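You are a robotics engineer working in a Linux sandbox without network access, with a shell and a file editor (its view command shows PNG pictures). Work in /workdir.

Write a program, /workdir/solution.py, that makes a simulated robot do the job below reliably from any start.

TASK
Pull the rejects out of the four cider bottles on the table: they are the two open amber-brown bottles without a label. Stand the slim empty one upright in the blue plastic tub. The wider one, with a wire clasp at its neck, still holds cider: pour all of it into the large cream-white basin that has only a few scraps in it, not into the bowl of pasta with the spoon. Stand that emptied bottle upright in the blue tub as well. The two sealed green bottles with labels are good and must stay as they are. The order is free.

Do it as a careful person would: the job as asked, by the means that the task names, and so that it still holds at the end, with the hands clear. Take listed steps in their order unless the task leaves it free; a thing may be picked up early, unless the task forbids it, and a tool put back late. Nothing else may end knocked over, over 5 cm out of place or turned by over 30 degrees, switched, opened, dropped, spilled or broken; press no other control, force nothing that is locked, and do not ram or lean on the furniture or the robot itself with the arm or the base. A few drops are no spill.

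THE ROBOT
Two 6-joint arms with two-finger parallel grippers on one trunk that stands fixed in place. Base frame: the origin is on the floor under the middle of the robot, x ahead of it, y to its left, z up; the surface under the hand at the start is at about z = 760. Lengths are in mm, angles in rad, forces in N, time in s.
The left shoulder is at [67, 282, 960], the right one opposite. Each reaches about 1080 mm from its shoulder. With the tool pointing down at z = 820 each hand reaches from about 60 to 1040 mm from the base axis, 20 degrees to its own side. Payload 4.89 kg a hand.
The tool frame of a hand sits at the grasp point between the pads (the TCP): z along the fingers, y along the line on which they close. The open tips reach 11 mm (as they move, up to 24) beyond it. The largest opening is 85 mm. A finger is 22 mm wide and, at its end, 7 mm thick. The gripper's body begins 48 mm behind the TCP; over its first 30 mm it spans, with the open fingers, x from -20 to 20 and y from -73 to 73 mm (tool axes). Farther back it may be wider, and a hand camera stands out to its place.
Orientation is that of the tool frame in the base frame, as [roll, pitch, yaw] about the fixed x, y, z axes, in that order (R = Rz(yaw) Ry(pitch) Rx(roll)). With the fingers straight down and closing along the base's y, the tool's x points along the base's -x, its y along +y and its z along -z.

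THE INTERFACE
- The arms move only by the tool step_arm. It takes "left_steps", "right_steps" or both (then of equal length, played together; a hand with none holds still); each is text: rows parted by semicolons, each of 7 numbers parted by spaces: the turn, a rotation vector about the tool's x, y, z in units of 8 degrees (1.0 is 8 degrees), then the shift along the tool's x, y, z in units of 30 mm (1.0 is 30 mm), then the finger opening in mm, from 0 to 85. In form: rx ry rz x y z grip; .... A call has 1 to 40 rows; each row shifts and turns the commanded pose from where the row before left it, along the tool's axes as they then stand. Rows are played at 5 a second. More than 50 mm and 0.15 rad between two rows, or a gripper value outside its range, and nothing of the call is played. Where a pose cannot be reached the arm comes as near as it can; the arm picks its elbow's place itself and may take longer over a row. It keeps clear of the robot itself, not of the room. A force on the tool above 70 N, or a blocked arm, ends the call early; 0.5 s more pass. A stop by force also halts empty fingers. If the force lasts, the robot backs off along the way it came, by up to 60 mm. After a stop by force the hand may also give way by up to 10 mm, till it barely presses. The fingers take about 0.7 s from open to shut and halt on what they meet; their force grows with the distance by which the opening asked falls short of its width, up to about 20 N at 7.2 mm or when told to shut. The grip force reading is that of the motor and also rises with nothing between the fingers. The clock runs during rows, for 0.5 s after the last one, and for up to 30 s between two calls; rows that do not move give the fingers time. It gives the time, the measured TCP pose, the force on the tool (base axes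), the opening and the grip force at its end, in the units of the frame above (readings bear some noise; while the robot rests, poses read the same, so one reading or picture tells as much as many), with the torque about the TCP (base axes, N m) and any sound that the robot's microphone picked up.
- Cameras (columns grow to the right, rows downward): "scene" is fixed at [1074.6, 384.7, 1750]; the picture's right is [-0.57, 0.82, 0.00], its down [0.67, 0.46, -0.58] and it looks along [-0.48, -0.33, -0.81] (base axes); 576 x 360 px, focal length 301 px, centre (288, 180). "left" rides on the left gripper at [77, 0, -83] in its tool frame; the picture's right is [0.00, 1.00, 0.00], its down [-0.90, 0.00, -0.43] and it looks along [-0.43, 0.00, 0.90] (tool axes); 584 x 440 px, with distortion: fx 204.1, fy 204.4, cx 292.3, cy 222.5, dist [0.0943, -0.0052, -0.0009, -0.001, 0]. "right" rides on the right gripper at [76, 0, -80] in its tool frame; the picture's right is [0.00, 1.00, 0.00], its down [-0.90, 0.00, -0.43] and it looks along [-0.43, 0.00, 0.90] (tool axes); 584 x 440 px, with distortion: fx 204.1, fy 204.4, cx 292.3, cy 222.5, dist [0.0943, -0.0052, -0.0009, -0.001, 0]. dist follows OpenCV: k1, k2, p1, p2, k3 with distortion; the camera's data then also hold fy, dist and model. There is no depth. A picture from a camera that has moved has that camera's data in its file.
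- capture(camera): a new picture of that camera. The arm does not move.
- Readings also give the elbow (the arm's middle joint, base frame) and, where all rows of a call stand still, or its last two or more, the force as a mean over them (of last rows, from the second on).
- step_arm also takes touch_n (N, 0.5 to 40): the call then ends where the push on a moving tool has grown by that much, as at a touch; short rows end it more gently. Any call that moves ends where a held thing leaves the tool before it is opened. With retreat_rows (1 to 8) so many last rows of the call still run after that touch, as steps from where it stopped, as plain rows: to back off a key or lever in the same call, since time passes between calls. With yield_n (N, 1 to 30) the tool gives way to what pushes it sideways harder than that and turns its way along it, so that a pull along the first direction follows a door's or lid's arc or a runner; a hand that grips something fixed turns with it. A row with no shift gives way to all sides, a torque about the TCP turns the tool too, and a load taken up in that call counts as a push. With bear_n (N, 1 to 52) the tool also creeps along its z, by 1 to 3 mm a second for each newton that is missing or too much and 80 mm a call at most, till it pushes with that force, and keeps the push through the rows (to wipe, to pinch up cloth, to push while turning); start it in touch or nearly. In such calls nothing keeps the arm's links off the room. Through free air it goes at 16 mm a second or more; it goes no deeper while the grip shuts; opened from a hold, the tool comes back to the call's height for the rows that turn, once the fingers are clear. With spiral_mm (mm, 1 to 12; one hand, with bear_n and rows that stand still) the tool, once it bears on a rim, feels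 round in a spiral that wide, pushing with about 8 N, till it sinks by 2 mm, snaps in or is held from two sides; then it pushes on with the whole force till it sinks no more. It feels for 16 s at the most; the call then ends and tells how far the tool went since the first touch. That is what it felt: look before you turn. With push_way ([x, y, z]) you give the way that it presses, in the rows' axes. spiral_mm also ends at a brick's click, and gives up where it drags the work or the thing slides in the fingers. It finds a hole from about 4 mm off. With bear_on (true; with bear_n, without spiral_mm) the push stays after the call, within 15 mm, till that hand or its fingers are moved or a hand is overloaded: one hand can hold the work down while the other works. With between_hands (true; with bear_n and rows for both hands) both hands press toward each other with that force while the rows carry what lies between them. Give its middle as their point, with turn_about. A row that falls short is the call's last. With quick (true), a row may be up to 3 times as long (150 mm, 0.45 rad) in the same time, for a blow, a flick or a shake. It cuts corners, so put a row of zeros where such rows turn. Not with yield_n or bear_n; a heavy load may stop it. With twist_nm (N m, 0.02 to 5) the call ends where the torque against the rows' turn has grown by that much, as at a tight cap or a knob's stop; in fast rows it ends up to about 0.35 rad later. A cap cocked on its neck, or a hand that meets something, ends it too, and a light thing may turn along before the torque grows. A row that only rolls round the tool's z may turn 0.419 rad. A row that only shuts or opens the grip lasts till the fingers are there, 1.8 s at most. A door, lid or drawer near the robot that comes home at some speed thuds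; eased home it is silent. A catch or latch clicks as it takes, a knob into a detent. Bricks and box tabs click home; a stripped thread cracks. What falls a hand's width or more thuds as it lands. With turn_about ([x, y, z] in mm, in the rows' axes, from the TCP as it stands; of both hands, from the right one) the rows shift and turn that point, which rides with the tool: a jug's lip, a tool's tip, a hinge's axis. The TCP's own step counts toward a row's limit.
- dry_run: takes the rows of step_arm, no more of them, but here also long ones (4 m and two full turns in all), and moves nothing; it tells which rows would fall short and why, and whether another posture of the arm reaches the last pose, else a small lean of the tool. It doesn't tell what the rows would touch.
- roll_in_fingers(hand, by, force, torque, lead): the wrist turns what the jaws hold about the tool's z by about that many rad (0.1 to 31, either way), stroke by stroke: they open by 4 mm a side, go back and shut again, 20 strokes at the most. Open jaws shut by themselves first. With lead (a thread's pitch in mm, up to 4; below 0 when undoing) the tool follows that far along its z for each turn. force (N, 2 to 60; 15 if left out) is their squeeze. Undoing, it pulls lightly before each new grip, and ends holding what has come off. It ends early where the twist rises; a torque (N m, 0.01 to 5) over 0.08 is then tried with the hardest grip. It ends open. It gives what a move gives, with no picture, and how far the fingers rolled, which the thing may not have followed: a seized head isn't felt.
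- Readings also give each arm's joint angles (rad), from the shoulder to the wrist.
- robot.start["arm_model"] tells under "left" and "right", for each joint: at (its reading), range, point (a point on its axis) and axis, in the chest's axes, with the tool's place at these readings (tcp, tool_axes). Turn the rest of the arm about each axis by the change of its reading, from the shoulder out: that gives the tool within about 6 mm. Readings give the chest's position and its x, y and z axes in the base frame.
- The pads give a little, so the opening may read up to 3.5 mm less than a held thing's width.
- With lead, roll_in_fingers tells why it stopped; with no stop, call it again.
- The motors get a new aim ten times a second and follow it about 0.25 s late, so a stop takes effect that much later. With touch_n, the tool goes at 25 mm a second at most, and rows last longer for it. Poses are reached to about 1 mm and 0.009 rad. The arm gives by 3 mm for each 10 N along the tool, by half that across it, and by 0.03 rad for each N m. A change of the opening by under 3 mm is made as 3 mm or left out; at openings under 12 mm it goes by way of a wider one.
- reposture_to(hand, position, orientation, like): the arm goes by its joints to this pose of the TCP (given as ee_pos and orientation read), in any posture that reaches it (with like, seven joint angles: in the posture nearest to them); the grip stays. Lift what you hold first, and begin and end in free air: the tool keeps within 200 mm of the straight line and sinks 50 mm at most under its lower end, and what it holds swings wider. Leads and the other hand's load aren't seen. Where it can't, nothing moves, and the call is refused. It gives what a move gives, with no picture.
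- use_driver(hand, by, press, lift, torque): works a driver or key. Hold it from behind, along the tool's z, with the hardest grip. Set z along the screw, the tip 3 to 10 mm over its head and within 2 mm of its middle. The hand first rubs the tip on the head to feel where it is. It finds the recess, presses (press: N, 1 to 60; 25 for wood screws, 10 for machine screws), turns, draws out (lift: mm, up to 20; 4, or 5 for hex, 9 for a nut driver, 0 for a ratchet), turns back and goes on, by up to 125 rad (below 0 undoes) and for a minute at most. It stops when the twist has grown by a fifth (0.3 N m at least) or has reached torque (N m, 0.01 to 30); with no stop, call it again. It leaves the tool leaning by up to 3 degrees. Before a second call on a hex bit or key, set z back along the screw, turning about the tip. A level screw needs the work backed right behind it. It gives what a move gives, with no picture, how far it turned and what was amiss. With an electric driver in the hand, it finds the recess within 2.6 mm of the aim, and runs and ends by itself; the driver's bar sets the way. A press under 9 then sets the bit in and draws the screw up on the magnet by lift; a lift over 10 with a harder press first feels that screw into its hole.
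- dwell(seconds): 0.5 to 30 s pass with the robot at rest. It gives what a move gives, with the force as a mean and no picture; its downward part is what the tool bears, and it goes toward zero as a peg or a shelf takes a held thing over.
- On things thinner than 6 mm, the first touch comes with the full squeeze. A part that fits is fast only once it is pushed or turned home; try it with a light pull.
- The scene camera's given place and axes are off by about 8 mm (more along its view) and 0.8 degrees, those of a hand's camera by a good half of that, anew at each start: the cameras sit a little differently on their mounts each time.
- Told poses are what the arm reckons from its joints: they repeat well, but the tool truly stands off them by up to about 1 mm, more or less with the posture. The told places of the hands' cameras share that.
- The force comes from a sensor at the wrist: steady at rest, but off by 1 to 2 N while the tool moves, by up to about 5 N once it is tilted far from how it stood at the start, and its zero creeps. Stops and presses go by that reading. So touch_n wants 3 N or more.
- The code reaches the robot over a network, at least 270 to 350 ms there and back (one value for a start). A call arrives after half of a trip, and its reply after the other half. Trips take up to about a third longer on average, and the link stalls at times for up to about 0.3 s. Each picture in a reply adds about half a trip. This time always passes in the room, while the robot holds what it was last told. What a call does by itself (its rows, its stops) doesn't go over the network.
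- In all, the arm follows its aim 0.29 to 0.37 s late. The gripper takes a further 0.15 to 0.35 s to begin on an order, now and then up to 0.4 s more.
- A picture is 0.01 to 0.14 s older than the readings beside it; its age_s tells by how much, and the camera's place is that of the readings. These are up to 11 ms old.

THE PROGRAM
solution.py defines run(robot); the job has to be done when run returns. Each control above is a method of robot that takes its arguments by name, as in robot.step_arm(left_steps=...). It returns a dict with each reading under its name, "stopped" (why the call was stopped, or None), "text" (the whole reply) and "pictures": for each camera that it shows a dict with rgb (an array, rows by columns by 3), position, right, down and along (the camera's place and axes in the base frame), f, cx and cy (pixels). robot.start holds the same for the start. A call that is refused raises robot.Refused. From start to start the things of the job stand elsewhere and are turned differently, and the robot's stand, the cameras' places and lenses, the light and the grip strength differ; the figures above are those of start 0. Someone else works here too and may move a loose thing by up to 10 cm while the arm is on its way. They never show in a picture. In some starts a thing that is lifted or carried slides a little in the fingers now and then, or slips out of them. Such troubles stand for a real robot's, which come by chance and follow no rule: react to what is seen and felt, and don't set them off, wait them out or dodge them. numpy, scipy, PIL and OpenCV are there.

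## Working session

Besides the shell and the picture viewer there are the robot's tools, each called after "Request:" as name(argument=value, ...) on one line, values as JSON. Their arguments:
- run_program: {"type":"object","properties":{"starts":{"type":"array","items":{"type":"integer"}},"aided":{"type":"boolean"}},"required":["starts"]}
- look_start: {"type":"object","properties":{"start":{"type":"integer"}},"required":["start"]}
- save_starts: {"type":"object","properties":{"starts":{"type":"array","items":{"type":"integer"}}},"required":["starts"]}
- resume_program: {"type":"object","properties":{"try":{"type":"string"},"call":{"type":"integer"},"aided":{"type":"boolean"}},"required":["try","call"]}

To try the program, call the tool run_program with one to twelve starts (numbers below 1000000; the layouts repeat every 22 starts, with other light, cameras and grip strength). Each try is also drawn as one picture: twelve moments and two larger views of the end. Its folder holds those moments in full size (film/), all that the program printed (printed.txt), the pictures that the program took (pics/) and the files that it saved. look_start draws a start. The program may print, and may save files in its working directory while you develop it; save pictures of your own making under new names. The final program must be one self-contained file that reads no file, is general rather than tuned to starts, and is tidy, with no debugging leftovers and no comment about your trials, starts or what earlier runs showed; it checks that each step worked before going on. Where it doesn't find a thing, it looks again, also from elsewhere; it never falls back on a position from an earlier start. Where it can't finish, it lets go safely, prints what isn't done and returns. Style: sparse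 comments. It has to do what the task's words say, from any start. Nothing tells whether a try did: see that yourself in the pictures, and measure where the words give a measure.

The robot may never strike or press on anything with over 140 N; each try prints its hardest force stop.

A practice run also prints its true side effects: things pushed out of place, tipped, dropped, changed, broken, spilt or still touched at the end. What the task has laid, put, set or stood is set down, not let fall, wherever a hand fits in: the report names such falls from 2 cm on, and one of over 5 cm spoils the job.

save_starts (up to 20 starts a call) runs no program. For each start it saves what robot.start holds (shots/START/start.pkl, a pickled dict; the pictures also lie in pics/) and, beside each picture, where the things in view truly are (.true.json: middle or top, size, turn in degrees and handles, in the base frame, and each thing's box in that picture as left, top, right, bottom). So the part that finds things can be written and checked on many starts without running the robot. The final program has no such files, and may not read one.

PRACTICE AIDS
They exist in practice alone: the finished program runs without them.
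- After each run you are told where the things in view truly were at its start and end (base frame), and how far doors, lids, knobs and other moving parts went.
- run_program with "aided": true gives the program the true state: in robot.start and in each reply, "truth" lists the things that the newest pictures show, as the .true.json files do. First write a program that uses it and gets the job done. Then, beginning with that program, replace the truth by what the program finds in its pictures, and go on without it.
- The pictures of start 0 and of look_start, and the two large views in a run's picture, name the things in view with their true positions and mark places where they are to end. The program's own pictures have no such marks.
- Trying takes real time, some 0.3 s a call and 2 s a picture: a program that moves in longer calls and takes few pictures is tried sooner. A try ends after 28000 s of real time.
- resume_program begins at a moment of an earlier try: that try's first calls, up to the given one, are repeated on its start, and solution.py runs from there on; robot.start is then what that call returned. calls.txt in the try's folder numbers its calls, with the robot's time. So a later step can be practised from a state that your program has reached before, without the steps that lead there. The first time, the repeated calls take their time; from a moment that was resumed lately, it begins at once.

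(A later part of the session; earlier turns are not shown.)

View /workdir/pics/ends_041.png

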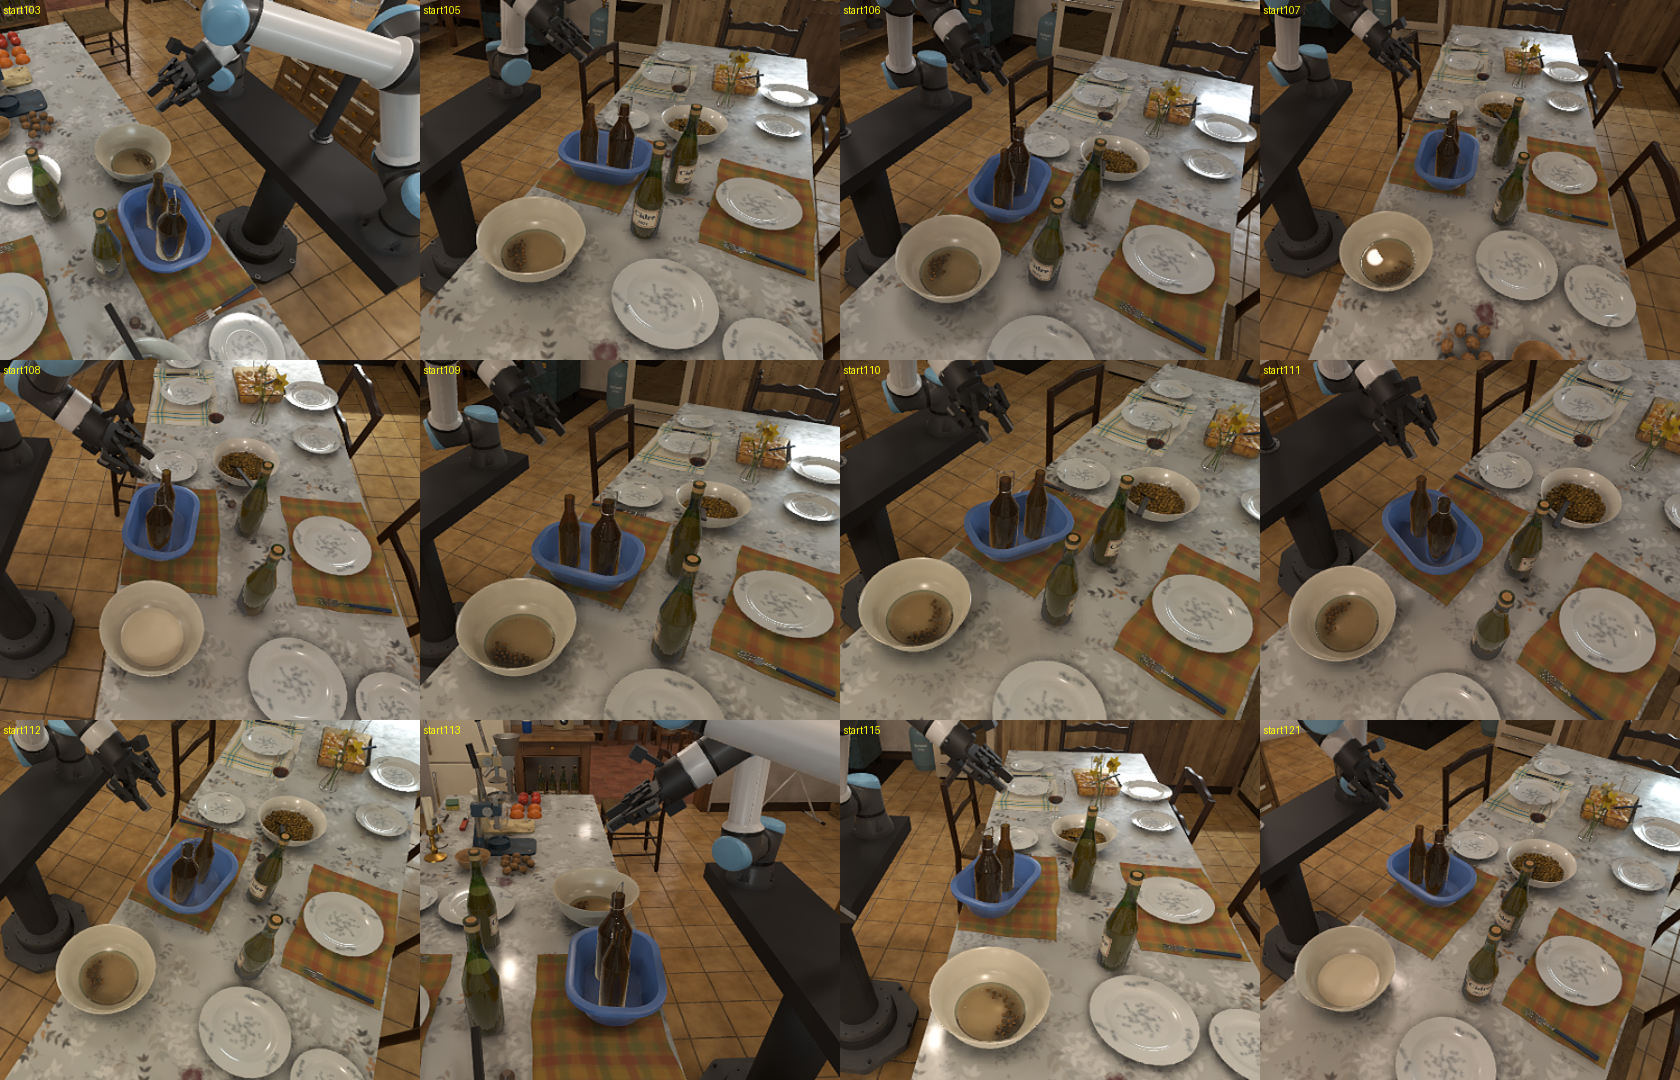

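```bash
cd /workdir; sed -n 1,420p solution.py
```

```text
"""Pour out the clasp bottle and stand both amber bottles in the tub. Lengths in mm, angles in degrees."""
from contextlib import suppress
from copy import copy
from dataclasses import dataclass, replace
from itertools import compress, product

import cv2
import numpy as np
from scipy.optimize import minimize
from scipy.spatial.distance import cdist
from scipy.spatial.transform import Rotation

TABLE = 760.
TABLE_MIDDLE = np.array([860., 0., TABLE])
TABLE_HALF = (400, 660)
TUB_FLOOR = 766.
TUB_RIM = 852.
TUB_HALF = np.array([150., 110.])
TUB_CORNER = 82.
OPEN = 85.
UP = np.array([0., 0., 1.])
SIDE = {'left': 1, 'right': -1}
OTHER = {'left': 'right', 'right': 'left'}
JOINTS = np.array([(-3., -1.6, -1., .05, -1.1, -2.9, -2.98), (3., 1.9, 1., 2.8, 2.5, -.3, 2.98)])
READY = (560, 280, 1250, 0, 45)
LOOKOUTS = ((610, 0, 1200, 8, 38), (700, 430, 1240, 20, 35), (660, 140, 1230, -15, 30))
POST = (520, 640, 1280, 25, 10)
DETOURS = (0, 60, 130, 220, 320), (0, 50, 110, 180, 260, 330)
LIFT = 100.
HOVER = 160.
DESCENT = np.r_[np.arange(150., 45, -10), np.arange(40, -28, -2.5)]
ABOVE_BOTTLES = 1110.
SLIDE = 30.
FULL_TILT = 140.
ATTEMPTS = 16
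GRIPS = {
    'wide': dict(opening=OPEN, width=80., short=5., pitches=range(0, 21, 5), heights=range(122, 153, 6)),
    'slim': dict(opening=56., width=26., short=4., pitches=range(0, 61, 10), heights=[206]),
}

# Outlines of the round things as (height, radius), and the spoon's handle as (height, distance from its bowl's axis).
SHAPES = {
    'wide': np.array([(0, 40), (150, 40), (195, 15), (250, 15)], float),
    'slim': np.array([(0, 30), (134, 30), (190, 13), (238, 13)], float),
    'green': np.array([(0, 38), (148, 38), (225, 15.5), (296, 14.5)], float),
    'basin': np.array([(101, 130)], float),
    'pasta': np.array([(34, 85), (77, 120)], float),
    'spoon': np.array([(53, 50), (116, 204)], float),
}
# What a held bottle shows the hand's camera: the bright collar of the clasp, or the dark rim of the mouth.
RINGS = {
    'wide': dict(height=220., radius=17., half_arc=50., colour=(0, 0, 3.3), sure=.6),
    'slim': dict(height=238., radius=11.7, half_arc=180., colour=(-5, -5, 7), sure=.3),
}
BOTTLES = ('wide', 'slim', 'green')
TINT = {'wide': 'amber', 'slim': 'amber', 'green': 'green', 'basin': 'cream', 'pasta': 'brown', 'tub': 'blue',
        'spoon': 'black'}
SURE = {'wide': .3, 'slim': .42, 'green': .27, 'basin': .4, 'pasta': .4, 'tub': .55, 'spoon': .2}
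UNCHANGED = {'wide': .9, 'slim': .9, 'green': .5, 'basin': .9, 'pasta': .5, 'tub': .9}
GONE = .6


@dataclass
class Thing:
    kind: str
    foot: np.ndarray
    yaw: float = 0.
    score: float = 0.


# ---------------------------------------------------------------- geometry

def unit(v):
    return v / np.maximum(np.linalg.norm(v, axis=-1, keepdims=True), 1e-9)


def heading(deg):
    a = np.radians(deg)
    return np.stack([np.cos(a), np.sin(a), np.zeros_like(a)], -1)


def bearing(v):
    return float(np.degrees(np.arctan2(v[1], v[0])))


def apart(a, b):
    return float(np.hypot(*(a - b)[:2]))


def rise(x, low, high):
    return np.clip((x - low) / (high - low), 0, 1)


def turn(axis, deg):
    return Rotation.from_rotvec(np.multiply.outer(np.radians(deg), axis)).as_matrix()


def aim(yaw, pitch):
    """Tool frame that points along yaw and down by pitch, with its camera on top."""
    y = heading(yaw - 90.)
    z = turn(y, -pitch) @ heading(yaw)
    return np.column_stack([np.cross(y, z), y, z])


def tool_pose(reading, hand):
    return (np.array(reading[hand + '_ee_pos'], float),
            Rotation.from_euler('xyz', reading[hand + '_orientation']).as_matrix())


def climb(score, x, step):
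    options = dict(initial_simplex=np.vstack([x, x + np.diag(step)]), xatol=.03, fatol=1e-4)
    return minimize(lambda v: -score(v), x, method='Nelder-Mead', options=options).x


def span(half, step):
    return np.arange(-(half // step), half // step + .5) * step


# ---------------------------------------------------------------- cameras

def camera_pose(picture):
    axes = np.column_stack([picture['right'], picture['down'], picture['along']])
    return np.array(picture['position'], float), Rotation.from_matrix(axes).as_matrix()


def corrected(pose, fix):
    """A camera pose shifted along its own axes by fix[:3] and rolled by fix[3]."""
    return pose[0] + pose[1] @ fix[:3], pose[1] @ turn(UP, fix[3])


def pixels(picture, q):
    """Pixel positions of points given in the camera's axes."""
    k1, k2, p1, p2, k3 = picture.get('dist', np.zeros(5))
    depth = np.maximum(q[..., 2], 1.)
    x, y = np.clip(q[..., 0] / depth, -2, 2), np.clip(q[..., 1] / depth, -2, 2)
    s = x * x + y * y
    k = 1 + s * (k1 + s * (k2 + s * k3))
    u = picture['f'] * (x * k + 2 * p1 * x * y + p2 * (s + 2 * x * x)) + picture['cx']
    v = picture.get('fy', picture['f']) * (y * k + p1 * (s + 2 * y * y) + 2 * p2 * x * y) + picture['cy']
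    return np.stack([u, v], -1) - .5


def sample(image, uv):
    flat = uv.reshape(-1, 2).astype(np.float32)
    width = min(len(flat), 1024)
    block = np.resize(flat, (-(-len(flat) // width), width, 2))
    values = cv2.remap(image, block, None, cv2.INTER_LINEAR, borderMode=cv2.BORDER_REPLICATE)
    return values.reshape(-1, *image.shape[2:])[:len(flat)].reshape(uv.shape[:-1] + image.shape[2:])


def log_image(picture, blur):
    return np.log(cv2.GaussianBlur(picture['rgb'].astype(np.float32), (0, 0), blur) + 12)


def gripper_edges():
    """Points on the outline of the open pads and the palm in tool axes, a step outward, and a weight."""
    edges = []
    for s in (1, -1):
        y = s * OPEN / 2
        edges += [((-9.8, y, z), (0, -s, 0), 1.) for z in np.linspace(-23, 8, 12)]
        edges += [((x, y, 11), (0, -s, 0), 1.) for x in np.linspace(-7, 7, 8)]
        edges += [((9.6, y + s * d, 11), (1, 0, 0), 2.) for d in np.linspace(1.5, 5.5, 4)]
        edges += [((11.7, s * d, -48), (1, 0, 0), 1.) for d in np.linspace(8.5, 14, 5)]
        edges += [((9.5, s * 15.6, -48), (0, s, 0), 2.)]
    return [np.array(column, float) for column in zip(*edges)]


def told_mount(reading, hand):
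    p, R = tool_pose(reading, hand)
    c, C = camera_pose(reading['pictures'][hand])
    return R.T @ (c - p), R.T @ C


def calibrate_mount(mount, pictures):
    """The correction that lays the gripper's known outline over its own camera's pictures."""
    points, outward, weight = gripper_edges()

    def overlap(fixes, images, gap):
        c, C = map(np.array, zip(*[corrected(mount, fix) for fix in fixes]))
        inner, outer = (pixels(pictures[0], (points + s * gap * outward - c[:, None]) @ C) for s in (-1, 1))
        steps = [np.tanh((sample(image, outer) - sample(image, inner)) / .5) for image in images]
        return np.mean(steps, 0) @ weight / weight.sum()

    soft, sharp = ([log_image(p, blur).max(-1) for p in pictures] for blur in (1.5, .8))
    grid = np.array(list(product(span(12, 1.2), span(12, 1.2), span(20, 2), [0.])))
    fix = grid[np.argmax(overlap(grid, soft, 1.2))]
    for images, gap in ((soft, 1.), (sharp, .45)):
        fix = climb(lambda v: overlap([v], images, gap)[0], fix, [gap, gap, 2 * gap, .5])
    return fix


class View:
    """A picture with its corrected pose, a mask of what the robot hides, and soft colour classes."""

    def __init__(self, picture, fix, mount=None, opening=OPEN, hidden_by=()):
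        self.picture = picture
        self.centre, self.axes = corrected(camera_pose(picture), fix)
        self.image = log_image(picture, .8)
        self.clear = np.zeros(self.image.shape[:2], np.float32)
        self.clear[3:-3, 3:-3] = 1
        if mount is not None:
            self.mask_gripper(corrected(mount, fix), opening)
        for balls in hidden_by:
            self.mask_balls(balls)
        self.tints = self.classify()

    def project(self, points):
        return pixels(self.picture, (points - self.centre) @ self.axes)

    def mask_gripper(self, mount, opening):
        y, tip = opening / 2, 12 + min(.25 * (OPEN - opening), 13)
        half = np.array([(14, 0, -48), (14, 17, -48), (2, 22, -48), (20, y - 16, -48), (-11, y - 1, tip - 38),
                         (-11, y - 1, tip), (11, y - 1, tip), (11, y + 9, tip), (14, y + 15, tip - 24),
                         (14, y + 38, tip - 50), (14, 95, -62), (0, 95, -80), (0, 0, -80)])
        for s in (1, -1):
            corners = pixels(self.picture, (half * (1, s, 1) - mount[0]) @ mount[1])
            cv2.fillPoly(self.clear, [corners.round().astype(np.int32)], 0)

    def mask_balls(self, balls):
        for q, r in zip((balls[:, :3] - self.centre) @ self.axes, balls[:, 3]):
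            if q[2] > 80 and np.hypot(q[0], q[1]) < 1.8 * q[2]:
                middle, edge = pixels(self.picture, np.array([q, q + (r + 6) * unit(q * (1, 1, 0))]))
                cv2.circle(self.clear, (int(middle[0]), int(middle[1])), int(np.linalg.norm(edge - middle)), 0, -1)

    def patched(self, earlier):
        """This view with what the robot hides filled in from an earlier one from the same place."""
        view = copy(self)
        view.image = np.where(self.clear[..., None] > 0, self.image, earlier.image)
        view.clear = np.maximum(self.clear, earlier.clear)
        return view

    def classify(self):
        """Colours are judged against the neutral tablecloth."""
        uv = self.project(np.array(list(product(range(520, 1300, 15), range(-700, 800, 15), [TABLE]))))
        cloth = sample(self.image, uv)[sample(self.clear, uv) > .99]
        if len(cloth) < 50:
            cloth = self.image[3:-3, 3:-3].reshape(-1, 3)
        cloth = cloth[cloth[:, 2] >= np.percentile(cloth[:, 2], 45)]
        r, g, b = np.moveaxis(self.image - np.median(cloth, 0), -1, 0)
        red, yellow = r - g, g - b
        return {
            'amber': rise(g, -.7, -1.) * rise(red, .11, .21),
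            'amber on blue': rise(g, -.6, -.9) * rise(yellow, -.25, -.1) * rise(red, -.08, .02),
            'green': rise(g, -.55, -.85) * rise(red, .22, .15) * rise(yellow, .1, .25),
            'blue': rise(yellow, -.1, -.28),
            'cream': rise(yellow, .04, .08) * rise(yellow, .3, .2) * rise(g, -.8, -.5),
            'brown': rise(yellow, .2, .4) * rise(red, .05, .15),
            'black': rise(g, -.3, -.6) * rise(abs(red) + abs(yellow), .3, .18),
        }


# ---------------------------------------------------------------- finding things

def bottle_outline(kind, feet, eye, by_edges):
    """Points on a standing bottle's outline as seen from the eye, their normals, and which of them exist."""
    shape = SHAPES[kind]
    height = np.linspace(shape[1, 0] * .45, shape[-1, 0] - 4, 20)
    lean = np.arctan((np.interp(height - 1, *shape.T) - np.interp(height + 1, *shape.T)) / 2)
    height, lean = np.r_[height, np.full(3, shape[1, 0])], np.r_[lean, np.radians([6, 13, 20])]
    if not by_edges:
        height, lean = np.r_[height, np.full(7, shape[-1, 0])], np.r_[lean, np.radians(np.linspace(10, 70, 7))]
    radius = np.interp(height, *shape.T) * (.98 if by_edges else 1)
    to_eye = eye - feet[:, None]
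    cosine = (radius - np.tan(lean) * (to_eye[..., 2] - height)) / np.hypot(to_eye[..., 0], to_eye[..., 1]).clip(1)
    if by_edges:
        # The dark ring of the mouth tells the distance best.
        height, radius = (np.r_[v, np.full(16, top)] for v, top in zip((height, radius), shape[-1]))
        lean = np.r_[lean, np.zeros(16)]
        cosine = np.c_[cosine, np.tile(np.cos(np.radians(np.linspace(10, 174, 16))), (len(feet), 1))]
    angle = np.degrees(np.arccos(cosine.clip(-1, 1)))
    facing = np.degrees(np.arctan2(to_eye[..., 1], to_eye[..., 0]))
    out = heading(np.hstack([facing + angle, facing - angle]))
    height, lean, radius = (np.tile(v, 2)[:, None] for v in (height, lean, radius))
    return (feet[:, None] + radius * out + height * UP, np.cos(lean) * out + np.sin(lean) * UP,
            np.tile(abs(cosine) < 1, 2))


def outline(kind, feet, yaws, eye, by_edges=False):
    if kind in BOTTLES:
        return bottle_outline(kind, feet, eye, by_edges)
    if kind == 'tub':
        angles = np.r_[np.arange(10., 360, 20), np.repeat([90., 270.], 5), 0, 0, 180, 180]
        normals = heading(angles)
        centres = np.sign(normals.round(6))[:, :2] * (TUB_HALF - TUB_CORNER)
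        centres[18:28, 0], centres[28:, 1] = np.tile(span(56, 28), 2), [-14, 14, -14, 14]
        points = np.c_[centres, np.full(len(angles), TUB_RIM - TABLE - 3)] + TUB_CORNER * normals
    elif kind == 'spoon':
        along = np.tile(np.linspace(*SHAPES['spoon'], 12), (2, 1))
        normals = heading(np.repeat([90., -90.], 12))
        points = np.outer(along[:, 0], UP) + np.outer(along[:, 1], heading(0.)) + 8 * normals
    else:
        height, radius = SHAPES[kind][0 if kind == 'pasta' else -1]
        normals = heading(np.arange(0., 360, 10))
        points = height * UP + (radius - 1) * normals
    spin = turn(UP, -yaws)
    return feet[:, None] + points @ spin, normals @ spin, np.ones((len(feet), len(points)), bool)


def probes(kind, feet, yaws, view, by_edges=False):
    """Pixels just inside and just outside each candidate's outline, and how far both are in sight."""
    points, normals, exists = outline(kind, feet, yaws, view.centre, by_edges)
    if by_edges:
        inset = outset = np.linalg.norm(points - view.centre, axis=-1, keepdims=True) / view.picture['f']
    else:
        inset, outset = {'basin': (16, 12), 'pasta': (12, 12), 'tub': (10, 10), 'spoon': (8, 8)}.get(kind, (9, 6))
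    inner, outer = view.project(points - inset * normals), view.project(points + outset * normals)
    return inner, outer, exists * sample(view.clear, inner) * sample(view.clear, outer)


def match(kind, feet, yaws, views, by_edges=False):
    """How well each candidate place fits: by its colour inside and not outside, or by crisp edges."""
    total, count = np.zeros(len(feet)), np.zeros(len(feet))
    for view in views:
        inner, outer, seen = probes(kind, feet, yaws, view, by_edges)
        if by_edges:
            step = sample(view.image, outer) - sample(view.image, inner)
            chroma = np.linalg.norm(step - step.mean(-1, keepdims=True), axis=-1)
            value = np.tanh(np.hypot(step.mean(-1), 2.5 * chroma) / .4)
        else:
            tint = view.tints['amber on blue' if feet[0, 2] == TUB_FLOOR else TINT[kind]]
            value = sample(tint, inner) - .8 * sample(tint, outer)
        total += (seen * value).sum(1)
        count += seen.sum(1)
    return total / (count + 12)


def sameness(thing, pairs):
    """Near 1 if the contrast along a thing's outline is as it was, given later and earlier views from fixed places."""
    common = whole = 1.
    for pair in pairs:
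        steps, both_seen = [], 1.
        for view in pair:
            inner, outer, seen = probes(thing.kind, thing.foot[None], np.array([thing.yaw]), view)
            steps.append(np.tanh(2 * (sample(view.image, outer) - sample(view.image, inner))))
            both_seen = both_seen * seen[..., None]
        common += 2 * (both_seen * steps[0] * steps[1]).sum()
        whole += (both_seen * (steps[0] ** 2 + steps[1] ** 2)).sum()
    return common / whole


def fit(thing, views, by_edges=False):
    return match(thing.kind, thing.foot[None], np.array([thing.yaw]), views, by_edges)[0]


def best_of(kind, views, feet, yaws, by_edges=False):
    chunks = range(0, len(feet), 4000)
    scores = np.concatenate([match(kind, feet[i:i + 4000], yaws[i:i + 4000], views, by_edges) for i in chunks])
    best = np.argmax(scores)
    return Thing(kind, feet[best], float(yaws[best]), float(scores[best]))


def candidates(middle, half, step, yaws=(0.,)):
    half = np.broadcast_to(half, 2)
    grid = np.stack(np.meshgrid(span(half[0], step), span(half[1], step), [0.], yaws), -1).reshape(-1, 4)
    return middle + grid[:, :3], grid[:, 3]


def refine(thing, views, within=7.):
    """Settle a roughly found thing on its edges; its score stays that of the colours."""
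    turns = thing.kind == 'tub'
    yaws = thing.yaw + (span(4, 1) if turns else np.zeros(1))
    rough = best_of(thing.kind, views, *candidates(thing.foot, within, 1.4 if turns else .7, yaws), by_edges=True)

    def edges(v):
        return match(thing.kind, np.array([[v[0], v[1], thing.foot[2]]]), v[2:], views, True)[0]

    x, y, yaw = climb(edges, np.r_[rough.foot[:2], rough.yaw], [.5, .5, .5 * turns])
    return replace(thing, foot=np.array([x, y, thing.foot[2]]), yaw=float(yaw))


def find(kind, views, middle, half, avoid=(), yaws=None):
    """The best place for a thing of this kind within a box, apart from the things to avoid."""
    step = 6. if kind in BOTTLES else 12.
    if yaws is None:
        yaws = np.arange(0., 180, 15) if kind == 'tub' else np.zeros(1)
    feet, turned = candidates(middle, half, step, yaws)
    free = np.ones(len(feet), bool)
    for other in avoid:
        free &= np.hypot(*(feet - other.foot)[:, :2].T) > 58
    rough = best_of(kind, views, feet[free], turned[free])
    yaws = rough.yaw + (span(10, 2.5) if kind == 'tub' else np.zeros(1))
    return refine(best_of(kind, views, *candidates(rough.foot, step, step / 4, yaws)), views)


def is_there(bottle, view):
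    """In a close view: the bottle's outline is crisp and the glass within it amber."""
    uv = view.project(bottle.foot + np.outer(np.linspace(110, 225, 24), UP))
    seen = sample(view.clear, uv)
    return (seen * sample(view.tints['amber'], uv)).sum() > .4 * seen.sum() and fit(bottle, [view], True) > .3


def find_spoon(bowl, views):
    yaws, aside = np.array(list(product(np.arange(0., 360, 1), span(36, 3)))).T
    return best_of('spoon', views, bowl.foot + aside[:, None] * heading(yaws + 90), yaws)


def find_all(views):
    middle, half = TABLE_MIDDLE, TABLE_HALF
    things = {kind: find(kind, views, middle, half) for kind in ('basin', 'pasta', 'tub')}
    things['spoon'] = find_spoon(things['pasta'], views)
    greens = []
    for name in ('green 1', 'green 2'):
        things[name] = find('green', views, middle, half, greens)
        greens.append(things[name])
    # The slim outline fits only the slim bottle well, while the wide one covers both.
    things['slim'] = find('slim', views, middle, half, greens)
    things['wide'] = find('wide', views, middle, half, greens + [things['slim']])
    return things


def calibrate_scene(picture, things, hidden_by):
    """The correction that lays the things found by the hands over the scene camera's picture."""
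    view = View(picture, np.zeros(4), hidden_by=hidden_by)

    def overlap(fix, by_edges):
        view.centre, view.axes = corrected(camera_pose(picture), fix)
        return sum(fit(thing, [view], by_edges) for thing in things)

    fix = max((np.array([x, y, 0, 0]) for x, y in product(span(48, 8), span(48, 8))), key=lambda v: overlap(v, False))
    for by_edges in (False, True):
```

```bash
cd /workdir; sed -n 420,800p solution.py
```

```text
    for by_edges in (False, True):
        fix = climb(lambda v: overlap(v, by_edges) - (v[2] / 80) ** 2 - (v[3] / 8) ** 2, fix, [3, 3, 6, .4])
    return fix



# ---------------------------------------------------------------- the arms and the room around them

def base_of(hand):
    return np.array([60., 420. * SIDE[hand], 960.])


def working_pose(hand, x, y, z, inward, pitch):
    return np.array([x, y * SIDE[hand], z], float), aim(-float(inward) * SIDE[hand], float(pitch))


def watching_pose(hand, x, y, z, inward, forward):
    lean = turn(heading(0.), -inward * SIDE[hand]) @ turn(heading(90.), -forward)
    return np.array([x, y * SIDE[hand], z], float), lean @ np.diag([-1., 1., -1.])


def raised(pose, by, back=0.):
    p, R = pose
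    return p + by * UP - back * unit(R[:, 2] * (1, 1, 0)), R


def between(a, b, shares):
    spin = Rotation.from_matrix(a[1].T @ b[1]).as_rotvec()
    turned = a[1] @ Rotation.from_rotvec(np.outer(shares, spin)).as_matrix()
    return list(zip(a[0] + np.outer(shares, b[0] - a[0]), turned))


def line(*poses, step=36.):
    """Rows through the poses, eased at each of them; the first is left out."""
    path = []
    for a, b in zip(poses, poses[1:]):
        angle = np.degrees(Rotation.from_matrix(a[1].T @ b[1]).magnitude())
        count = int(1.2 * max(np.linalg.norm(b[0] - a[0]) / step, angle / 6)) + 1
        u = np.arange(1, count + 1) / count
        path += between(a, b, .6 * u + .4 * u * u * (3 - 2 * u))
    return path


def posture(hand, p, R):
    """Joint angles with the wrist above the tool, whether they can be reached, and balls around the links."""
    def dot(a, b):
        return (a * b).sum(-1)

    s, base, z = SIDE[hand], base_of(hand), R[..., 2]
    third = p - 242 * z
    radius = np.hypot(*(third - base)[:, :2].T)
    swing = np.arctan2(third[:, 1] - base[1], third[:, 0] - base[0]) + s * np.arcsin(134 / radius.clip(135))
    ahead = heading(np.degrees(swing))
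    across = np.cross(UP, ahead)
    link = unit(np.cross(across, z))
    second = third - 100 * link
    out, up = dot(second - base, ahead), second[:, 2] - base[2]
    elbow = np.arccos(((out ** 2 + up ** 2 - 425 ** 2 - 392 ** 2) / (2 * 425 * 392)).clip(-1, 1))
    shoulder = np.arctan2(out, up) - np.arctan2(392 * np.sin(elbow), 425 + 392 * np.cos(elbow))
    joints = np.column_stack([
        -s * swing, shoulder, 0 * swing, elbow,
        (np.arctan2(link[:, 2], dot(link, ahead)) + shoulder + elbow + np.pi) % (2 * np.pi) - np.pi,
        np.arctan2(dot(z, np.cross(across, link)), -s * dot(z, across)),
        -s * np.arctan2(dot(np.cross(R[..., 0], link), z), -dot(link, R[..., 0]))])
    reached = ((np.hypot(out, up) < 812) & (radius > 250) & (joints > JOINTS[0]).all(1) & (joints < JOINTS[1]).all(1))
    first = second + 127 * s * across
    bend = base + 425 * (np.sin(shoulder)[:, None] * ahead + np.cos(shoulder)[:, None] * UP)
    points = [second, (first + second) / 2] + [first + u * (bend - first) for u in np.linspace(0, 1, 7)]
    return joints, reached, np.concatenate([np.stack(points, 1), np.full((len(p), len(points), 1), 48.)], -1)


def within_reach(hand, path):
    return posture(hand, *map(np.array, zip(*path)))[1]


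def bottle_balls(kind, foot, axis=UP):
    shape = SHAPES[kind]
    height = np.linspace(shape[0, 1] / 2, shape[-1, 0] - 8, 13)
    radius = np.interp(height, *shape.T)
    if kind == 'wide':
        height, radius = np.r_[height, 232, 258], np.r_[radius, 24, 27]
    return np.c_[foot + np.outer(height, axis), radius]


def hand_balls(opening):
    y, tip = opening / 2, 12 + min(.25 * (OPEN - opening), 13)
    finger = np.array([(0, y + 3, tip - 8, 12), (0, y + 6, tip - 24, 13), (0, y + 11, tip - 40, 16),
                       (0, y + 15, tip - 56, 19), (0, .5 * y + 28, -70, 22), (0, 22, -66, 22), (0, 30, -92, 28)])
    middle = [(0, 0, z, 41) for z in range(-112, -275, -26)] + [(82, 0, -96, 27), (50, 0, -118, 24)]
    return np.vstack([finger, finger * (1, -1, 1, 1), middle])


def placed(balls, p, R):
    """Balls given in tool axes, at each of the poses."""
    centres = p[:, None] + balls[:, :3] @ R.transpose(0, 2, 1)
    return np.concatenate([centres, np.broadcast_to(balls[:, 3:], centres.shape[:2] + (1,))], -1)


def placed_at(balls, pose):
    return placed(balls, pose[0][None], pose[1][None])[0]


def whole_arm(hand, pose, balls):
    return np.vstack([placed_at(balls, pose), posture(hand, pose[0][None], pose[1][None])[2][0]])


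def distance(obstacle, points):
    """From each point to a thing, or to a set of balls."""
    if isinstance(obstacle, np.ndarray):
        return (cdist(points, obstacle[:, :3]) - obstacle[:, 3]).min(1)
    kind, foot = obstacle.kind, obstacle.foot
    if kind in BOTTLES:
        return distance(bottle_balls(kind, foot), points)
    if kind == 'spoon':
        height, out = np.linspace(*SHAPES['spoon'], 10).T
        centres = foot + np.outer(height, UP) + np.outer(out, heading(obstacle.yaw))
        return distance(np.c_[centres, np.full(10, 8.)], points)
    if kind == 'tub':
        beyond = abs((points - foot) @ turn(UP, obstacle.yaw))[:, :2] - (TUB_HALF - TUB_CORNER)
        side, above = np.linalg.norm(beyond.clip(0), axis=1) - TUB_CORNER, points[:, 2] - TUB_RIM
    else:
        height, radius = SHAPES[kind][-1]
        side, above = np.hypot(*(points - foot)[:, :2].T) - radius, points[:, 2] - foot[2] - height
    return np.hypot(side.clip(0), above.clip(0)) + np.maximum(side, above).clip(None, 0)


def room(hand, path, balls, obstacles):
    """The clearance of the arm and the tool's balls at each pose; far below zero where it is out of reach."""
    p, R = map(np.array, zip(*path))
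    _, reached, links = posture(hand, p, R)
    body = np.concatenate([placed(balls, p, R), links], 1).reshape(-1, 4)
    gaps = np.min([body[:, 2] - TABLE] + [distance(o, body[:, :3]) for o in obstacles], 0) - body[:, 3]
    return np.where(reached, gaps.reshape(len(p), -1).min(1), -1000.)


def route(hand, start, goal, balls, obstacles, step):
    """A short way with room to spare, through three poses that may be drawn back and lifted; None if there is none."""
    def vias(share):
        p, R = between(start, goal, [share])[0]
        back = unit((base_of(hand) - p) * (1, 1, 0))
        poses = [(p + by * back + lift * UP, R) for by, lift in product(*DETOURS)]
        return list(compress(poses, room(hand, poses, balls, obstacles) > least))

    def leg_cost(a, b):
        gaps = room(hand, line(a, b, step=24), balls, obstacles)
        if gaps.min() <= least:
            return np.inf
        return np.linalg.norm(b[0] - a[0]) * (1 + 80 * np.exp(-gaps / 12).mean())

    least = np.clip(room(hand, [start, goal], balls, obstacles).min() - 2, -50, -8)
    stages, cost = [[start], vias(0), vias(.5), vias(1), [goal]], np.zeros(1)
    if not all(stages):
        return None
    for here, there in zip(stages, stages[1:]):
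        cost = cost[..., None] + [[leg_cost(a, b) for b in there] for a in here]
    best = np.unravel_index(np.argmin(cost), cost.shape)
    return line(*[stage[i] for stage, i in zip(stages, best)], step=step) if cost[best] < np.inf else None


# ---------------------------------------------------------------- planning the handling

@dataclass
class Grip:
    """How a hand takes a bottle: from which side, pointing how far down, and how high above its foot."""
    hand: str
    kind: str
    yaw: float
    pitch: float
    height: float

    @property
    def opening(self):
        return GRIPS[self.kind]['opening']

    def pose(self, foot):
        return raised((foot, aim(self.yaw, self.pitch)), self.height, GRIPS[self.kind]['short'])

    def approach(self, foot):
        """Hover, stand off, straight above, and around the bottle."""
        pose = self.pose(foot)
        return raised(pose, 210, 140), raised(pose, 100, 85), raised(pose, 80), pose

    def balls(self):
        """The hand with the bottle, and room under its foot in case it slides."""
        axis = aim(0., self.pitch).T @ UP
        held, slid = (bottle_balls(self.kind, -(self.height + by) * axis, axis) for by in (0, SLIDE))
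        return np.vstack([hand_balls(GRIPS[self.kind]['width']), held, slid[:1]])


def slide(grip, pose, view):
    """How far the held bottle has sunk in the fingers; zero if its ring is out of sight."""
    ring, (p, R) = RINGS[grip.kind], pose
    upright = R @ aim(0., grip.pitch).T
    shifts = np.array(list(product(span(2.5, 1.25), span(2, 1), np.arange(8., -45, -1))))
    middles = shifts + (GRIPS[grip.kind]['short'], 0, ring['height'] - grip.height)
    out = heading(180 + np.linspace(-1, 1, 31) * ring['half_arc'])
    points = p + (middles[:, None] + ring['radius'] * out) @ upright.T
    across = 2.3 * unit(np.cross(np.cross(UP, out) @ upright.T, points - view.centre))
    image = view.image @ np.float32(ring['colour'])
    on, *beside = (sample(image, view.project(points + s * across)) for s in (0, 1, -1))
    scores = np.tanh(on - np.array(beside)).mean((0, 2))
    return -shifts[np.argmax(scores), 2] if scores.max() > ring['sure'] else 0.


def without(things, *names):
    return [thing for name, thing in things.items() if name not in names]


def tub_spots(tub):
    return [np.r_[(tub.foot + 49 * end * heading(tub.yaw))[:2], TUB_FLOOR] for end in (1, -1)]


def in_tub(things, kind):
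    return kind in things and distance(things['tub'], things[kind].foot[None])[0] < -45


def plan_stand(grip, things, spots):
    """The best of the spots, and the grip turned to the side from which to set the bottle down there."""
    plans = []
    for spot, off in product(spots, span(48, 8)):
        turned = replace(grip, yaw=bearing(spot - base_of(grip.hand)) + off)
        down = turned.pose(spot)
        path = between(down, raised(down, HOVER), np.linspace(0, 1, 6))
        gap = min(room(grip.hand, path, hand_balls(grip.opening), without(things, grip.kind)).min(),
                  room(grip.hand, path, grip.balls(), without(things, grip.kind, 'tub'))[2:].min())
        plans.append((min(gap, 25) - .04 * abs(off), turned, spot))
    return max(plans, key=lambda plan: plan[0])


def pour_path(grip, basin, yaw, side, short, tilts):
    """The bottle rolls to one side about the way it is held, as low as the hand and its foot clear the rim."""
    tilts, ahead = np.asarray(tilts, float), heading(yaw)
    roll = turn(ahead, -side * tilts)
    R = roll @ aim(yaw, grip.pitch)
    upright = rise(tilts, 45, 0)[:, None]
    mouth = basin.foot - (55 + 35 * upright) * side * np.cross(UP, ahead) - (short + 70 * upright) * ahead
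    p = mouth - roll @ UP * (SHAPES[grip.kind][-1, 0] - grip.height)
    body = placed(grip.balls(), np.zeros_like(p), R)
    p[:, 2] = basin.foot[2] + SHAPES['basin'][-1, 0] + 24 - (body[..., 2] - body[..., 3]).min(1)
    return list(zip(p, R))


def plan_pour(grip, things):
    basin, plans = things['basin'], []
    for off, side, short in product(span(36, 9), (1, -1), (0, 25, 50)):
        way = bearing(basin.foot - base_of(grip.hand)) + off, side, short
        path = pour_path(grip, basin, *way, np.linspace(0, FULL_TILT, 15))
        gap = room(grip.hand, path, grip.balls(), without(things, grip.kind, 'basin', 'tub')).min()
        plans.append((min(gap, 40) - 15 - .05 * abs(off) - .1 * short - (side != SIDE[grip.hand]), way))
    return max(plans, key=lambda plan: plan[0])


def room_onward(grip, things):
    """The least room from the lift on: on the way to the tub, and in it."""
    gap, turned, spot = plan_stand(grip, things, tub_spots(things['tub']))
    start, goal = raised(grip.pose(things[grip.kind].foot), LIFT), raised(turned.pose(spot), HOVER)
    others = without(things, grip.kind)
    path = route(grip.hand, start, goal, grip.balls(), others, 24)
    return min(gap, room(grip.hand, path, grip.balls(), others).min()) if path else -1000.


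def plan_grip(kind, things, working, to_pour=False):
    """A grip with room enough from here to the tub, and low on the bottle in case it slides."""
    def worth(gap):
        return 1.3 * min(gap, 6) + .25 * min(gap, 25)

    foot, limits, plans = things[kind].foot, GRIPS[kind], []
    for hand, off, pitch, height in product(SIDE, span(66, 6), limits['pitches'], limits['heights']):
        grip = Grip(hand, kind, bearing(foot - base_of(hand)) + off, float(pitch), float(height))
        poses = grip.approach(foot)
        *reached, to_spare = within_reach(hand, [*poses, raised(poses[-1], LIFT), raised(poses[-1], LIFT, -12)])
        if not all(reached):
            continue
        gap = room(hand, line(*poses, step=25), hand_balls(grip.opening), without(things, kind)).min()
        over_rim = TUB_FLOOR + height + 112 * np.sin(np.radians(pitch)) - 41 - TUB_RIM
        cost = (off / 30) ** 2 + (pitch / 25) ** 2 + .5 * (height - min(limits['heights']))
        plans.append((min(gap, over_rim + 3), cost + 2 * (hand != working) + 3 * (not to_spare), grip))
    plans.sort(key=lambda plan: plan[1] - worth(plan[0]))
    best = -100., None
    for hand in SIDE:
        for gap, cost, grip in [plan for plan in plans if plan[2].hand == hand][:6]:
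            if to_pour and plan_pour(grip, things)[0] < 0:
                cost += 20
            if worth(gap) - cost > best[0]:
                gap = min(gap, room_onward(grip, things) + 4)
            if gap > 0 and worth(gap) - cost > best[0]:
                best = worth(gap) - cost, grip
    return best


# ---------------------------------------------------------------- the job

class Trouble(Exception):
    """A step did not go as planned."""


class Moved(Trouble):
    """Something no longer stands where the step expected it."""


class Job:
    """One arm works with its wrist above the tool while the other watches from the side."""

    def __init__(self, robot):
        self.robot = robot
        self.reading = robot.start
        self.mount = {hand: told_mount(robot.start, hand) for hand in SIDE}
        self.fix = {}
        self.opening = {hand: OPEN for hand in SIDE}
        self.hand = None
        self.grip = None
        self.things = {}
        self.earlier = []
        self.unsure = set()
        self.troubles = []
        self.poured = 0.
        self.emptied = False

    # ---- moving

    def pose(self, hand=None):
        return tool_pose(self.reading, hand or self.hand)

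    @property
    def held(self):
        return self.grip and self.grip.kind

    def balls(self, hand):
        return self.grip.balls() if self.grip and hand == self.hand else hand_balls(self.opening[hand])

    def check_hold(self):
        if not self.grip:
            return
        kind, width = self.grip.kind, self.reading[self.hand + '_grip_width']
        if 'left the tool' in (self.reading['stopped'] or '') or abs(width - GRIPS[kind]['width']) > 8:
            self.opening[self.hand], self.grip = self.grip.opening, None
            self.things[kind] = Thing(kind, np.r_[self.pose()[0][:2], TABLE])
            if in_tub(self.things, kind):
                self.things[kind].foot[2] = TUB_FLOOR
            raise Trouble(f'the {kind} bottle is not in the fingers')

    def play(self, path, hand=None, **options):
        """Play the poses as rows. True if a touch that was asked for ended them."""
        hand = hand or self.hand
        for first in range(0, len(path), 40):
            (p, R), rows = self.pose(hand), []
            for next_p, next_R in path[first:first + 40]:
                spin = Rotation.from_matrix(R.T @ next_R).as_rotvec(degrees=True) / 8
                rows.append(' '.join(f'{v:.4f}' for v in (*spin, *(R.T @ (next_p - p) / 30), self.opening[hand])))
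                p, R = next_p, next_R
            self.reading = self.robot.step_arm(**{hand + '_steps': '; '.join(rows)}, **options)
            self.check_hold()
            if self.reading['stopped'] or np.linalg.norm(self.pose(hand)[0] - p) > 12:
                if 'touch_n' in options:
                    return True
                raise Trouble(self.reading['stopped'] or f'the {hand} arm fell short')
        return False

    def go(self, *poses, step=36., **options):
        return self.play(line(self.pose(), *poses, step=step), **options)

    def travel(self, goal):
        idle = OTHER[self.hand]
        obstacles = without(self.things, self.held) + [placed_at(self.balls(idle), self.pose(idle))]
        path = route(self.hand, self.pose(), goal, self.balls(self.hand), obstacles, 28 if self.grip else 38)
        if path is None:
            raise Trouble('there is no free way for the arm')
        self.play(path)

    def set_fingers(self, opening):
        self.opening[self.hand] = opening
        self.play([self.pose()] * 2)

    def reposture(self, hand, pose, like):
        """Change the arm's posture; where no way is found, ask again from a little higher."""
        goal = dict(position=pose[0].tolist(), orientation=Rotation.from_matrix(pose[1]).as_euler('xyz').tolist())
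        for _ in range(4):
            with suppress(self.robot.Refused):
                self.reading = self.robot.reposture_to(hand=hand, like=[float(q) for q in like], **goal)
                if np.linalg.norm(self.pose(hand)[0] - pose[0]) < 12:
                    return
```

```bash
cd /workdir; sed -n 800,1130p solution.py
```

```text
                    return
            self.play([raised(self.pose(hand), 12)], hand)
        raise Trouble(f'the {hand} arm did not change its posture')

    def work_with(self, hand):
        if hand == self.hand:
            return
        if self.hand:
            self.travel(working_pose(self.hand, *READY))
            self.reposture(self.hand, watching_pose(self.hand, *POST), self.robot.start[self.hand + '_joint angles'])
        self.hand, self.earlier = None, self.earlier[:1]
        p, R = working_pose(hand, *READY)
        self.reposture(hand, (p, R), posture(hand, p[None], R[None])[0][0])
        self.hand = hand

    def weigh(self, seconds=.6):
        self.reading = self.robot.dwell(seconds=seconds)
        self.check_hold()
        return -self.reading[self.hand + '_ft_force'][2]

    # ---- looking

    def picture(self, camera):
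        return self.robot.capture(camera=camera)['pictures'][camera]

    def arms(self, camera):
        """Balls around the parts of the robot that may stand in this camera's view."""
        return [whole_arm(hand, self.pose(hand), self.balls(hand)) if hand == self.hand
                else placed_at(self.balls(hand), self.pose(hand)) for hand in SIDE if hand != camera]

    def view(self, camera):
        return View(self.picture(camera), self.fix[camera], self.mount.get(camera), self.opening.get(camera),
                    self.arms(camera))

    def first_look(self):
        """Calibrate the cameras and find everything."""
        pictures = {hand: [self.robot.start['pictures'][hand]] for hand in SIDE}
        for pose in (watching_pose('right', 680, 220, 1260, 0, 35), watching_pose('right', *POST)):
            self.play(line(self.pose('right'), pose), 'right')
            pictures['right'].append(self.picture('right'))
        self.work_with('left')
        pictures['left'].append(self.picture('left'))
        self.go(working_pose('left', *LOOKOUTS[0]))
        pictures['left'].append(self.picture('left'))
        self.fix = {hand: calibrate_mount(self.mount[hand], pictures[hand]) for hand in SIDE}
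        views = [View(picture, self.fix[hand], self.mount[hand]) for hand in SIDE for picture in pictures[hand]]
        self.things = find_all(views)
        for lookout in LOOKOUTS[1:]:
            if any(thing.score < SURE[thing.kind] for thing in self.things.values()):
                self.travel(working_pose('left', *lookout))
                views.append(self.view('left'))
                self.things = find_all(views)
        for thing in self.things.values():
            if thing.kind in ('wide', 'slim', 'tub', 'basin') and thing.score < .6 * SURE[thing.kind]:
                raise Trouble(f'nothing that fits "{thing.kind}" is in sight')
        scene = self.picture('scene')
        self.fix['scene'] = calibrate_scene(scene, list(self.things.values()), self.arms('scene'))
        self.earlier = [View(scene, self.fix['scene'], hidden_by=self.arms('scene')),
                        View(pictures['right'][-1], self.fix['right'], self.mount['right'])]

    def neighbours(self, name):
        """The standing bottles that this thing cannot be taken for."""
        others = without(self.things, name, self.held)
        return [other for other in others if other.kind in BOTTLES and self.things[name].kind in BOTTLES]

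    def search_area(self, thing):
        """A bottle in the tub goes where the tub goes; anything else stays near its last place."""
        if thing.foot[2] == TUB_FLOOR:
            return np.r_[self.things['tub'].foot[:2], TUB_FLOOR], 66
        return thing.foot, 130

    def follow(self, name, views):
        """True if this thing is seen to stand elsewhere now; its place is then updated."""
        thing = self.things[name]
        if thing.kind == 'green' and fit(thing, views) > SURE['green']:
            return False
        now = find(thing.kind, views, *self.search_area(thing), self.neighbours(name))
        shifted = apart(now.foot, thing.foot) > (22 if thing.kind == 'green' else 12)
        turned = (now.yaw - thing.yaw + 90) % 180 - 90
        if not (shifted or abs(turned) > 8) or now.score < max(SURE[now.kind], fit(thing, views) + .12):
            return False
        if name == 'tub':
            for bottle in [self.things[kind] for kind in GRIPS if in_tub(self.things, kind)]:
                bottle.foot = now.foot + turn(UP, turned) @ (bottle.foot - thing.foot)
        if name == 'pasta':
            self.things['spoon'] = find_spoon(now, views)
        self.things[name] = now
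        return True

    def look_round(self):
        """Views from every free camera, and the names of what has been moved since the last ones."""
        views = [self.view(camera) for camera in ('scene', OTHER[self.hand], self.hand)[:2 if self.grip else 3]]
        pairs, moved = list(zip(views, self.earlier)), []
        self.earlier = [view.patched(earlier) for view, earlier in pairs] + views[len(pairs):2]
        for name in [name for name in self.things if name not in ('spoon', self.held)]:
            thing = self.things[name]
            same, to_take = sameness(thing, pairs), name in GRIPS and not in_tub(self.things, name)
            if same < UNCHANGED[thing.kind] and self.follow(name, views) or to_take and same < GONE:
                moved.append(name)
                if to_take or thing.kind == 'green':
                    self.unsure.add(name)
        return views, moved

    def disregard(self, kind):
        """A bottle that the robot takes or sets down is no sign that things before or behind it have moved."""
        for view in self.earlier:
            view.mask_balls(bottle_balls(kind, self.things[kind].foot))

    def check_places(self):
        views, moved = self.look_round()
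        if moved:
            raise Moved(', '.join(moved))
        return views

    def spot(self, name, views):
        """Whether this bottle is seen standing, near its last place or anywhere on the table."""
        thing = self.things[name]
        for middle, half in (self.search_area(thing), (TABLE_MIDDLE, TABLE_HALF)):
            found = find(thing.kind, views, middle, half, self.neighbours(name))
            if found.score > SURE[thing.kind]:
                self.things[name] = found
                found.foot[2] = TUB_FLOOR if in_tub(self.things, name) else TABLE
                return True
        return False

    def look_for(self, *names):
        """Find bottles again, from more places until there is no doubt; forget rejects that stand nowhere."""
        self.travel(working_pose(self.hand, *READY))
        views, _ = self.look_round()
        self.unsure.update(name for name in names if name in self.things)
        for lookout in LOOKOUTS:
            self.travel(working_pose(self.hand, *lookout))
            views.append(self.view(self.hand))
            self.unsure = {name for name in sorted(self.unsure) if not self.spot(name, views)}
            if not self.unsure:
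                return
        for name in self.unsure & set(GRIPS):
            print(f'The {name} bottle is not seen standing anywhere.')
            del self.things[name]
        self.unsure = set()

    # ---- handling

    def pick(self, kind):
        _, grip = plan_grip(kind, self.things, self.hand, to_pour=kind == 'wide' and not self.emptied)
        if grip is None:
            raise Trouble(f'there is no room to take the {kind} bottle')
        self.work_with(grip.hand)
        self.opening[self.hand] = grip.opening
        self.travel(grip.approach(self.things[kind].foot)[0])
        self.check_places()
        self.close_in(grip)
        self.set_fingers(0.)
        self.grip = grip
        self.disregard(kind)
        self.check_hold()
        self.go(raised(self.pose(), LIFT), step=12)
        if slide(grip, self.pose(), self.view(self.hand)) > 10 + 4 * self.troubles.count(kind):
            self.set_down(grip, self.things[kind].foot)
            raise Trouble(f'the {kind} bottle slid in the fingers')

    def close_in(self, grip):
        """Approach by sight, then lower the open fingers around the bottle by feel."""
        kind, views = grip.kind, []
        for stage in (1, 2):
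            self.go(grip.approach(self.things[kind].foot)[stage], step=25)
            views.append(self.check_places()[-1])
            seen = refine(self.things[kind], views, 12. / stage)
            if not is_there(seen, views[0]):
                raise Trouble(f'the {kind} bottle is not in front of the hand')
            self.things[kind] = seen
        bottle, free = self.things[kind], np.array(self.reading[self.hand + '_ft_force'])
        ahead, aside = heading(grip.yaw), heading(grip.yaw + 90)
        for _ in range(4):
            p, R = grip.pose(bottle.foot)
            self.go((np.r_[p[:2], self.pose()[0][2] + 6], R), step=8)
            if not self.go((p, R), step=5, touch_n=4):
                return
            # Once the fingers are past the bottle's shoulder, it is the palm that has met it.
            if self.pose()[0][2] < bottle.foot[2] + SHAPES[kind][1, 0] - 4:
                bottle.foot = bottle.foot - 3 * ahead
            else:
                bottle.foot = bottle.foot + 3 * np.sign((self.reading[self.hand + '_ft_force'] - free) @ aside) * aside
            self.go(raised(self.pose(), 12), step=8)
        raise Trouble(f'the hand keeps landing on the {kind} bottle')

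    def tilt(self, way, goal, step):
        axis = self.pose()[1] @ aim(0., self.grip.pitch).T @ UP
        now = np.degrees(np.arccos(axis[2].clip(-1, 1)))
        tilts = np.linspace(now, goal, int(abs(goal - now) / step) + 2)[1:]
        self.play(pour_path(self.grip, *way, tilts))

    def pour(self, way):
        self.travel(pour_path(self.grip, *way, [0])[0])
        self.check_places()
        before = self.weigh()
        try:
            self.tilt(way, 45, 3)
            self.check_places()
            self.tilt(way, FULL_TILT, 1.2)
            weights = [self.weigh(2.)]
            while len(weights) < 3 or weights[-2] - weights[-1] > .12 and len(weights) < 15:
                weights.append(self.weigh(1.5))
        finally:
            if self.grip:
                self.tilt(way, 0, 4)
                self.poured += before - self.weigh()
        if self.poured < .25:
            raise Trouble('the bottle has not become lighter')
        self.emptied = True

    def choose_spots(self):
        """Both ends of the tub, or for the wide bottle the one that leaves most room to bring in the slim one."""
        spots = tub_spots(self.things['tub'])
        if self.grip.kind == 'slim' or 'slim' not in self.things or in_tub(self.things, 'slim'):
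            return spots
        return [max(spots, key=lambda spot: 2 * plan_stand(self.grip, self.things, [spot])[0]
                    + plan_grip('slim', {**self.things, 'wide': Thing('wide', spot)}, self.hand)[0])]

    def stand(self, spots):
        gap, grip, spot = plan_stand(self.grip, self.things, spots)
        if gap < 0:
            raise Trouble(f'there is no room to stand the {grip.kind} bottle')
        self.travel(raised(grip.pose(spot), HOVER))
        self.check_places()
        self.set_down(grip, spot)

    def set_down(self, grip, spot):
        """Lower the bottle by feel, ease off at the touch so as not to drag the tub, let go, and rise again."""
        down = grip.pose(spot)
        above = height = self.pose()[0][2] - down[0][2]
        for _ in range(4):
            path = [raised(down, step) for step in (*DESCENT[DESCENT < height - 2], DESCENT[-2])]
            touched = self.play(path, touch_n=4, retreat_rows=1)
            before, height = height, self.pose()[0][2] - down[0][2]
            # A touch well above the floor counts only if it is felt there again.
            if not touched or height < 15 or before - 4 < height < 50:
                break
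        if not touched or height > 50:
            self.go(raised(down, above), step=20)
            raise Trouble(f'the {grip.kind} bottle did not meet the floor where expected')
        self.things[grip.kind], self.grip = Thing(grip.kind, spot), None
        self.disregard(grip.kind)
        self.set_fingers(grip.opening)
        self.go(raised(self.pose(), 35), step=6)
        self.go(raised(down, above), step=25)

    # ---- the whole of it

    def stands_in_tub(self, kind):
        return in_tub(self.things, kind) and kind not in (*self.unsure, self.held)

    def left_to_do(self):
        steps = [('pour the cider into the basin', self.emptied),
                 ('stand the wide bottle in the tub', self.stands_in_tub('wide')),
                 ('stand the slim bottle in the tub', self.stands_in_tub('slim'))]
        return [step for step, done in steps if not done]

    def next_bottle(self):
        """The wide one first, unless it keeps giving trouble."""
        if self.grip:
            return self.grip.kind
        done = {'wide': self.emptied and self.stands_in_tub('wide'), 'slim': self.stands_in_tub('slim')}
        waiting = [kind for kind in done if kind in self.things and not done[kind]]
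        return min(waiting, key=lambda kind: self.troubles.count(kind) // 3, default=None)

    def handle(self, kind):
        if not self.grip:
            self.pick(kind)
        if kind == 'wide' and not self.emptied:
            gap, way = plan_pour(self.grip, self.things)
            # A basin beyond this arm's reach is left to the other one, which takes the bottle from the tub.
            if gap >= 0:
                self.pour((self.things['basin'], *way))
        self.stand(self.choose_spots())

    def recover(self):
        """Take the hand straight up to above the bottles, as far as the arm reaches; if it is empty, look again."""
        self.work_with(self.hand or 'left')
        self.set_fingers(self.opening[self.hand])
        path = line(self.pose(), raised(self.pose(), max(ABOVE_BOTTLES - self.pose()[0][2], 0)), step=12)
        self.play(list(compress(path, within_reach(self.hand, path))))
        if not self.grip:
            self.look_round()
            self.look_for()

    def work(self):
        self.first_look()
        for _ in range(ATTEMPTS):
            kind = None
            try:
                if self.unsure:
                    self.recover()
                if not self.next_bottle():
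                    self.look_for('wide', 'slim')
                kind = self.next_bottle()
                if not kind:
                    return
                self.handle(kind)
            except Moved as change:
                print('No longer where it was:', change)
            except (Trouble, self.robot.Refused) as trouble:
                print('Trying again:', trouble)
                self.troubles.append(kind)
                if kind:
                    self.unsure.add(kind)

    def leave(self):
        """Set down whatever is still held, where it came from or in the tub, and draw the hand back."""
        if self.grip:
            for spots in ([self.things[self.grip.kind].foot], tub_spots(self.things['tub'])):
                with suppress(Trouble, self.robot.Refused):
                    if self.grip:
                        self.recover()
                        self.stand(spots)
        if self.unsure and not self.grip:
            with suppress(Trouble, self.robot.Refused):
                self.recover()


def run(robot):
    job = Job(robot)
    try:
        job.work()
    except (Trouble, robot.Refused) as trouble:
        print('Giving up:', trouble)
    job.leave()
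    left = job.left_to_do()
    print('Not done: ' + '; '.join(left) if left else 'Done.')
```

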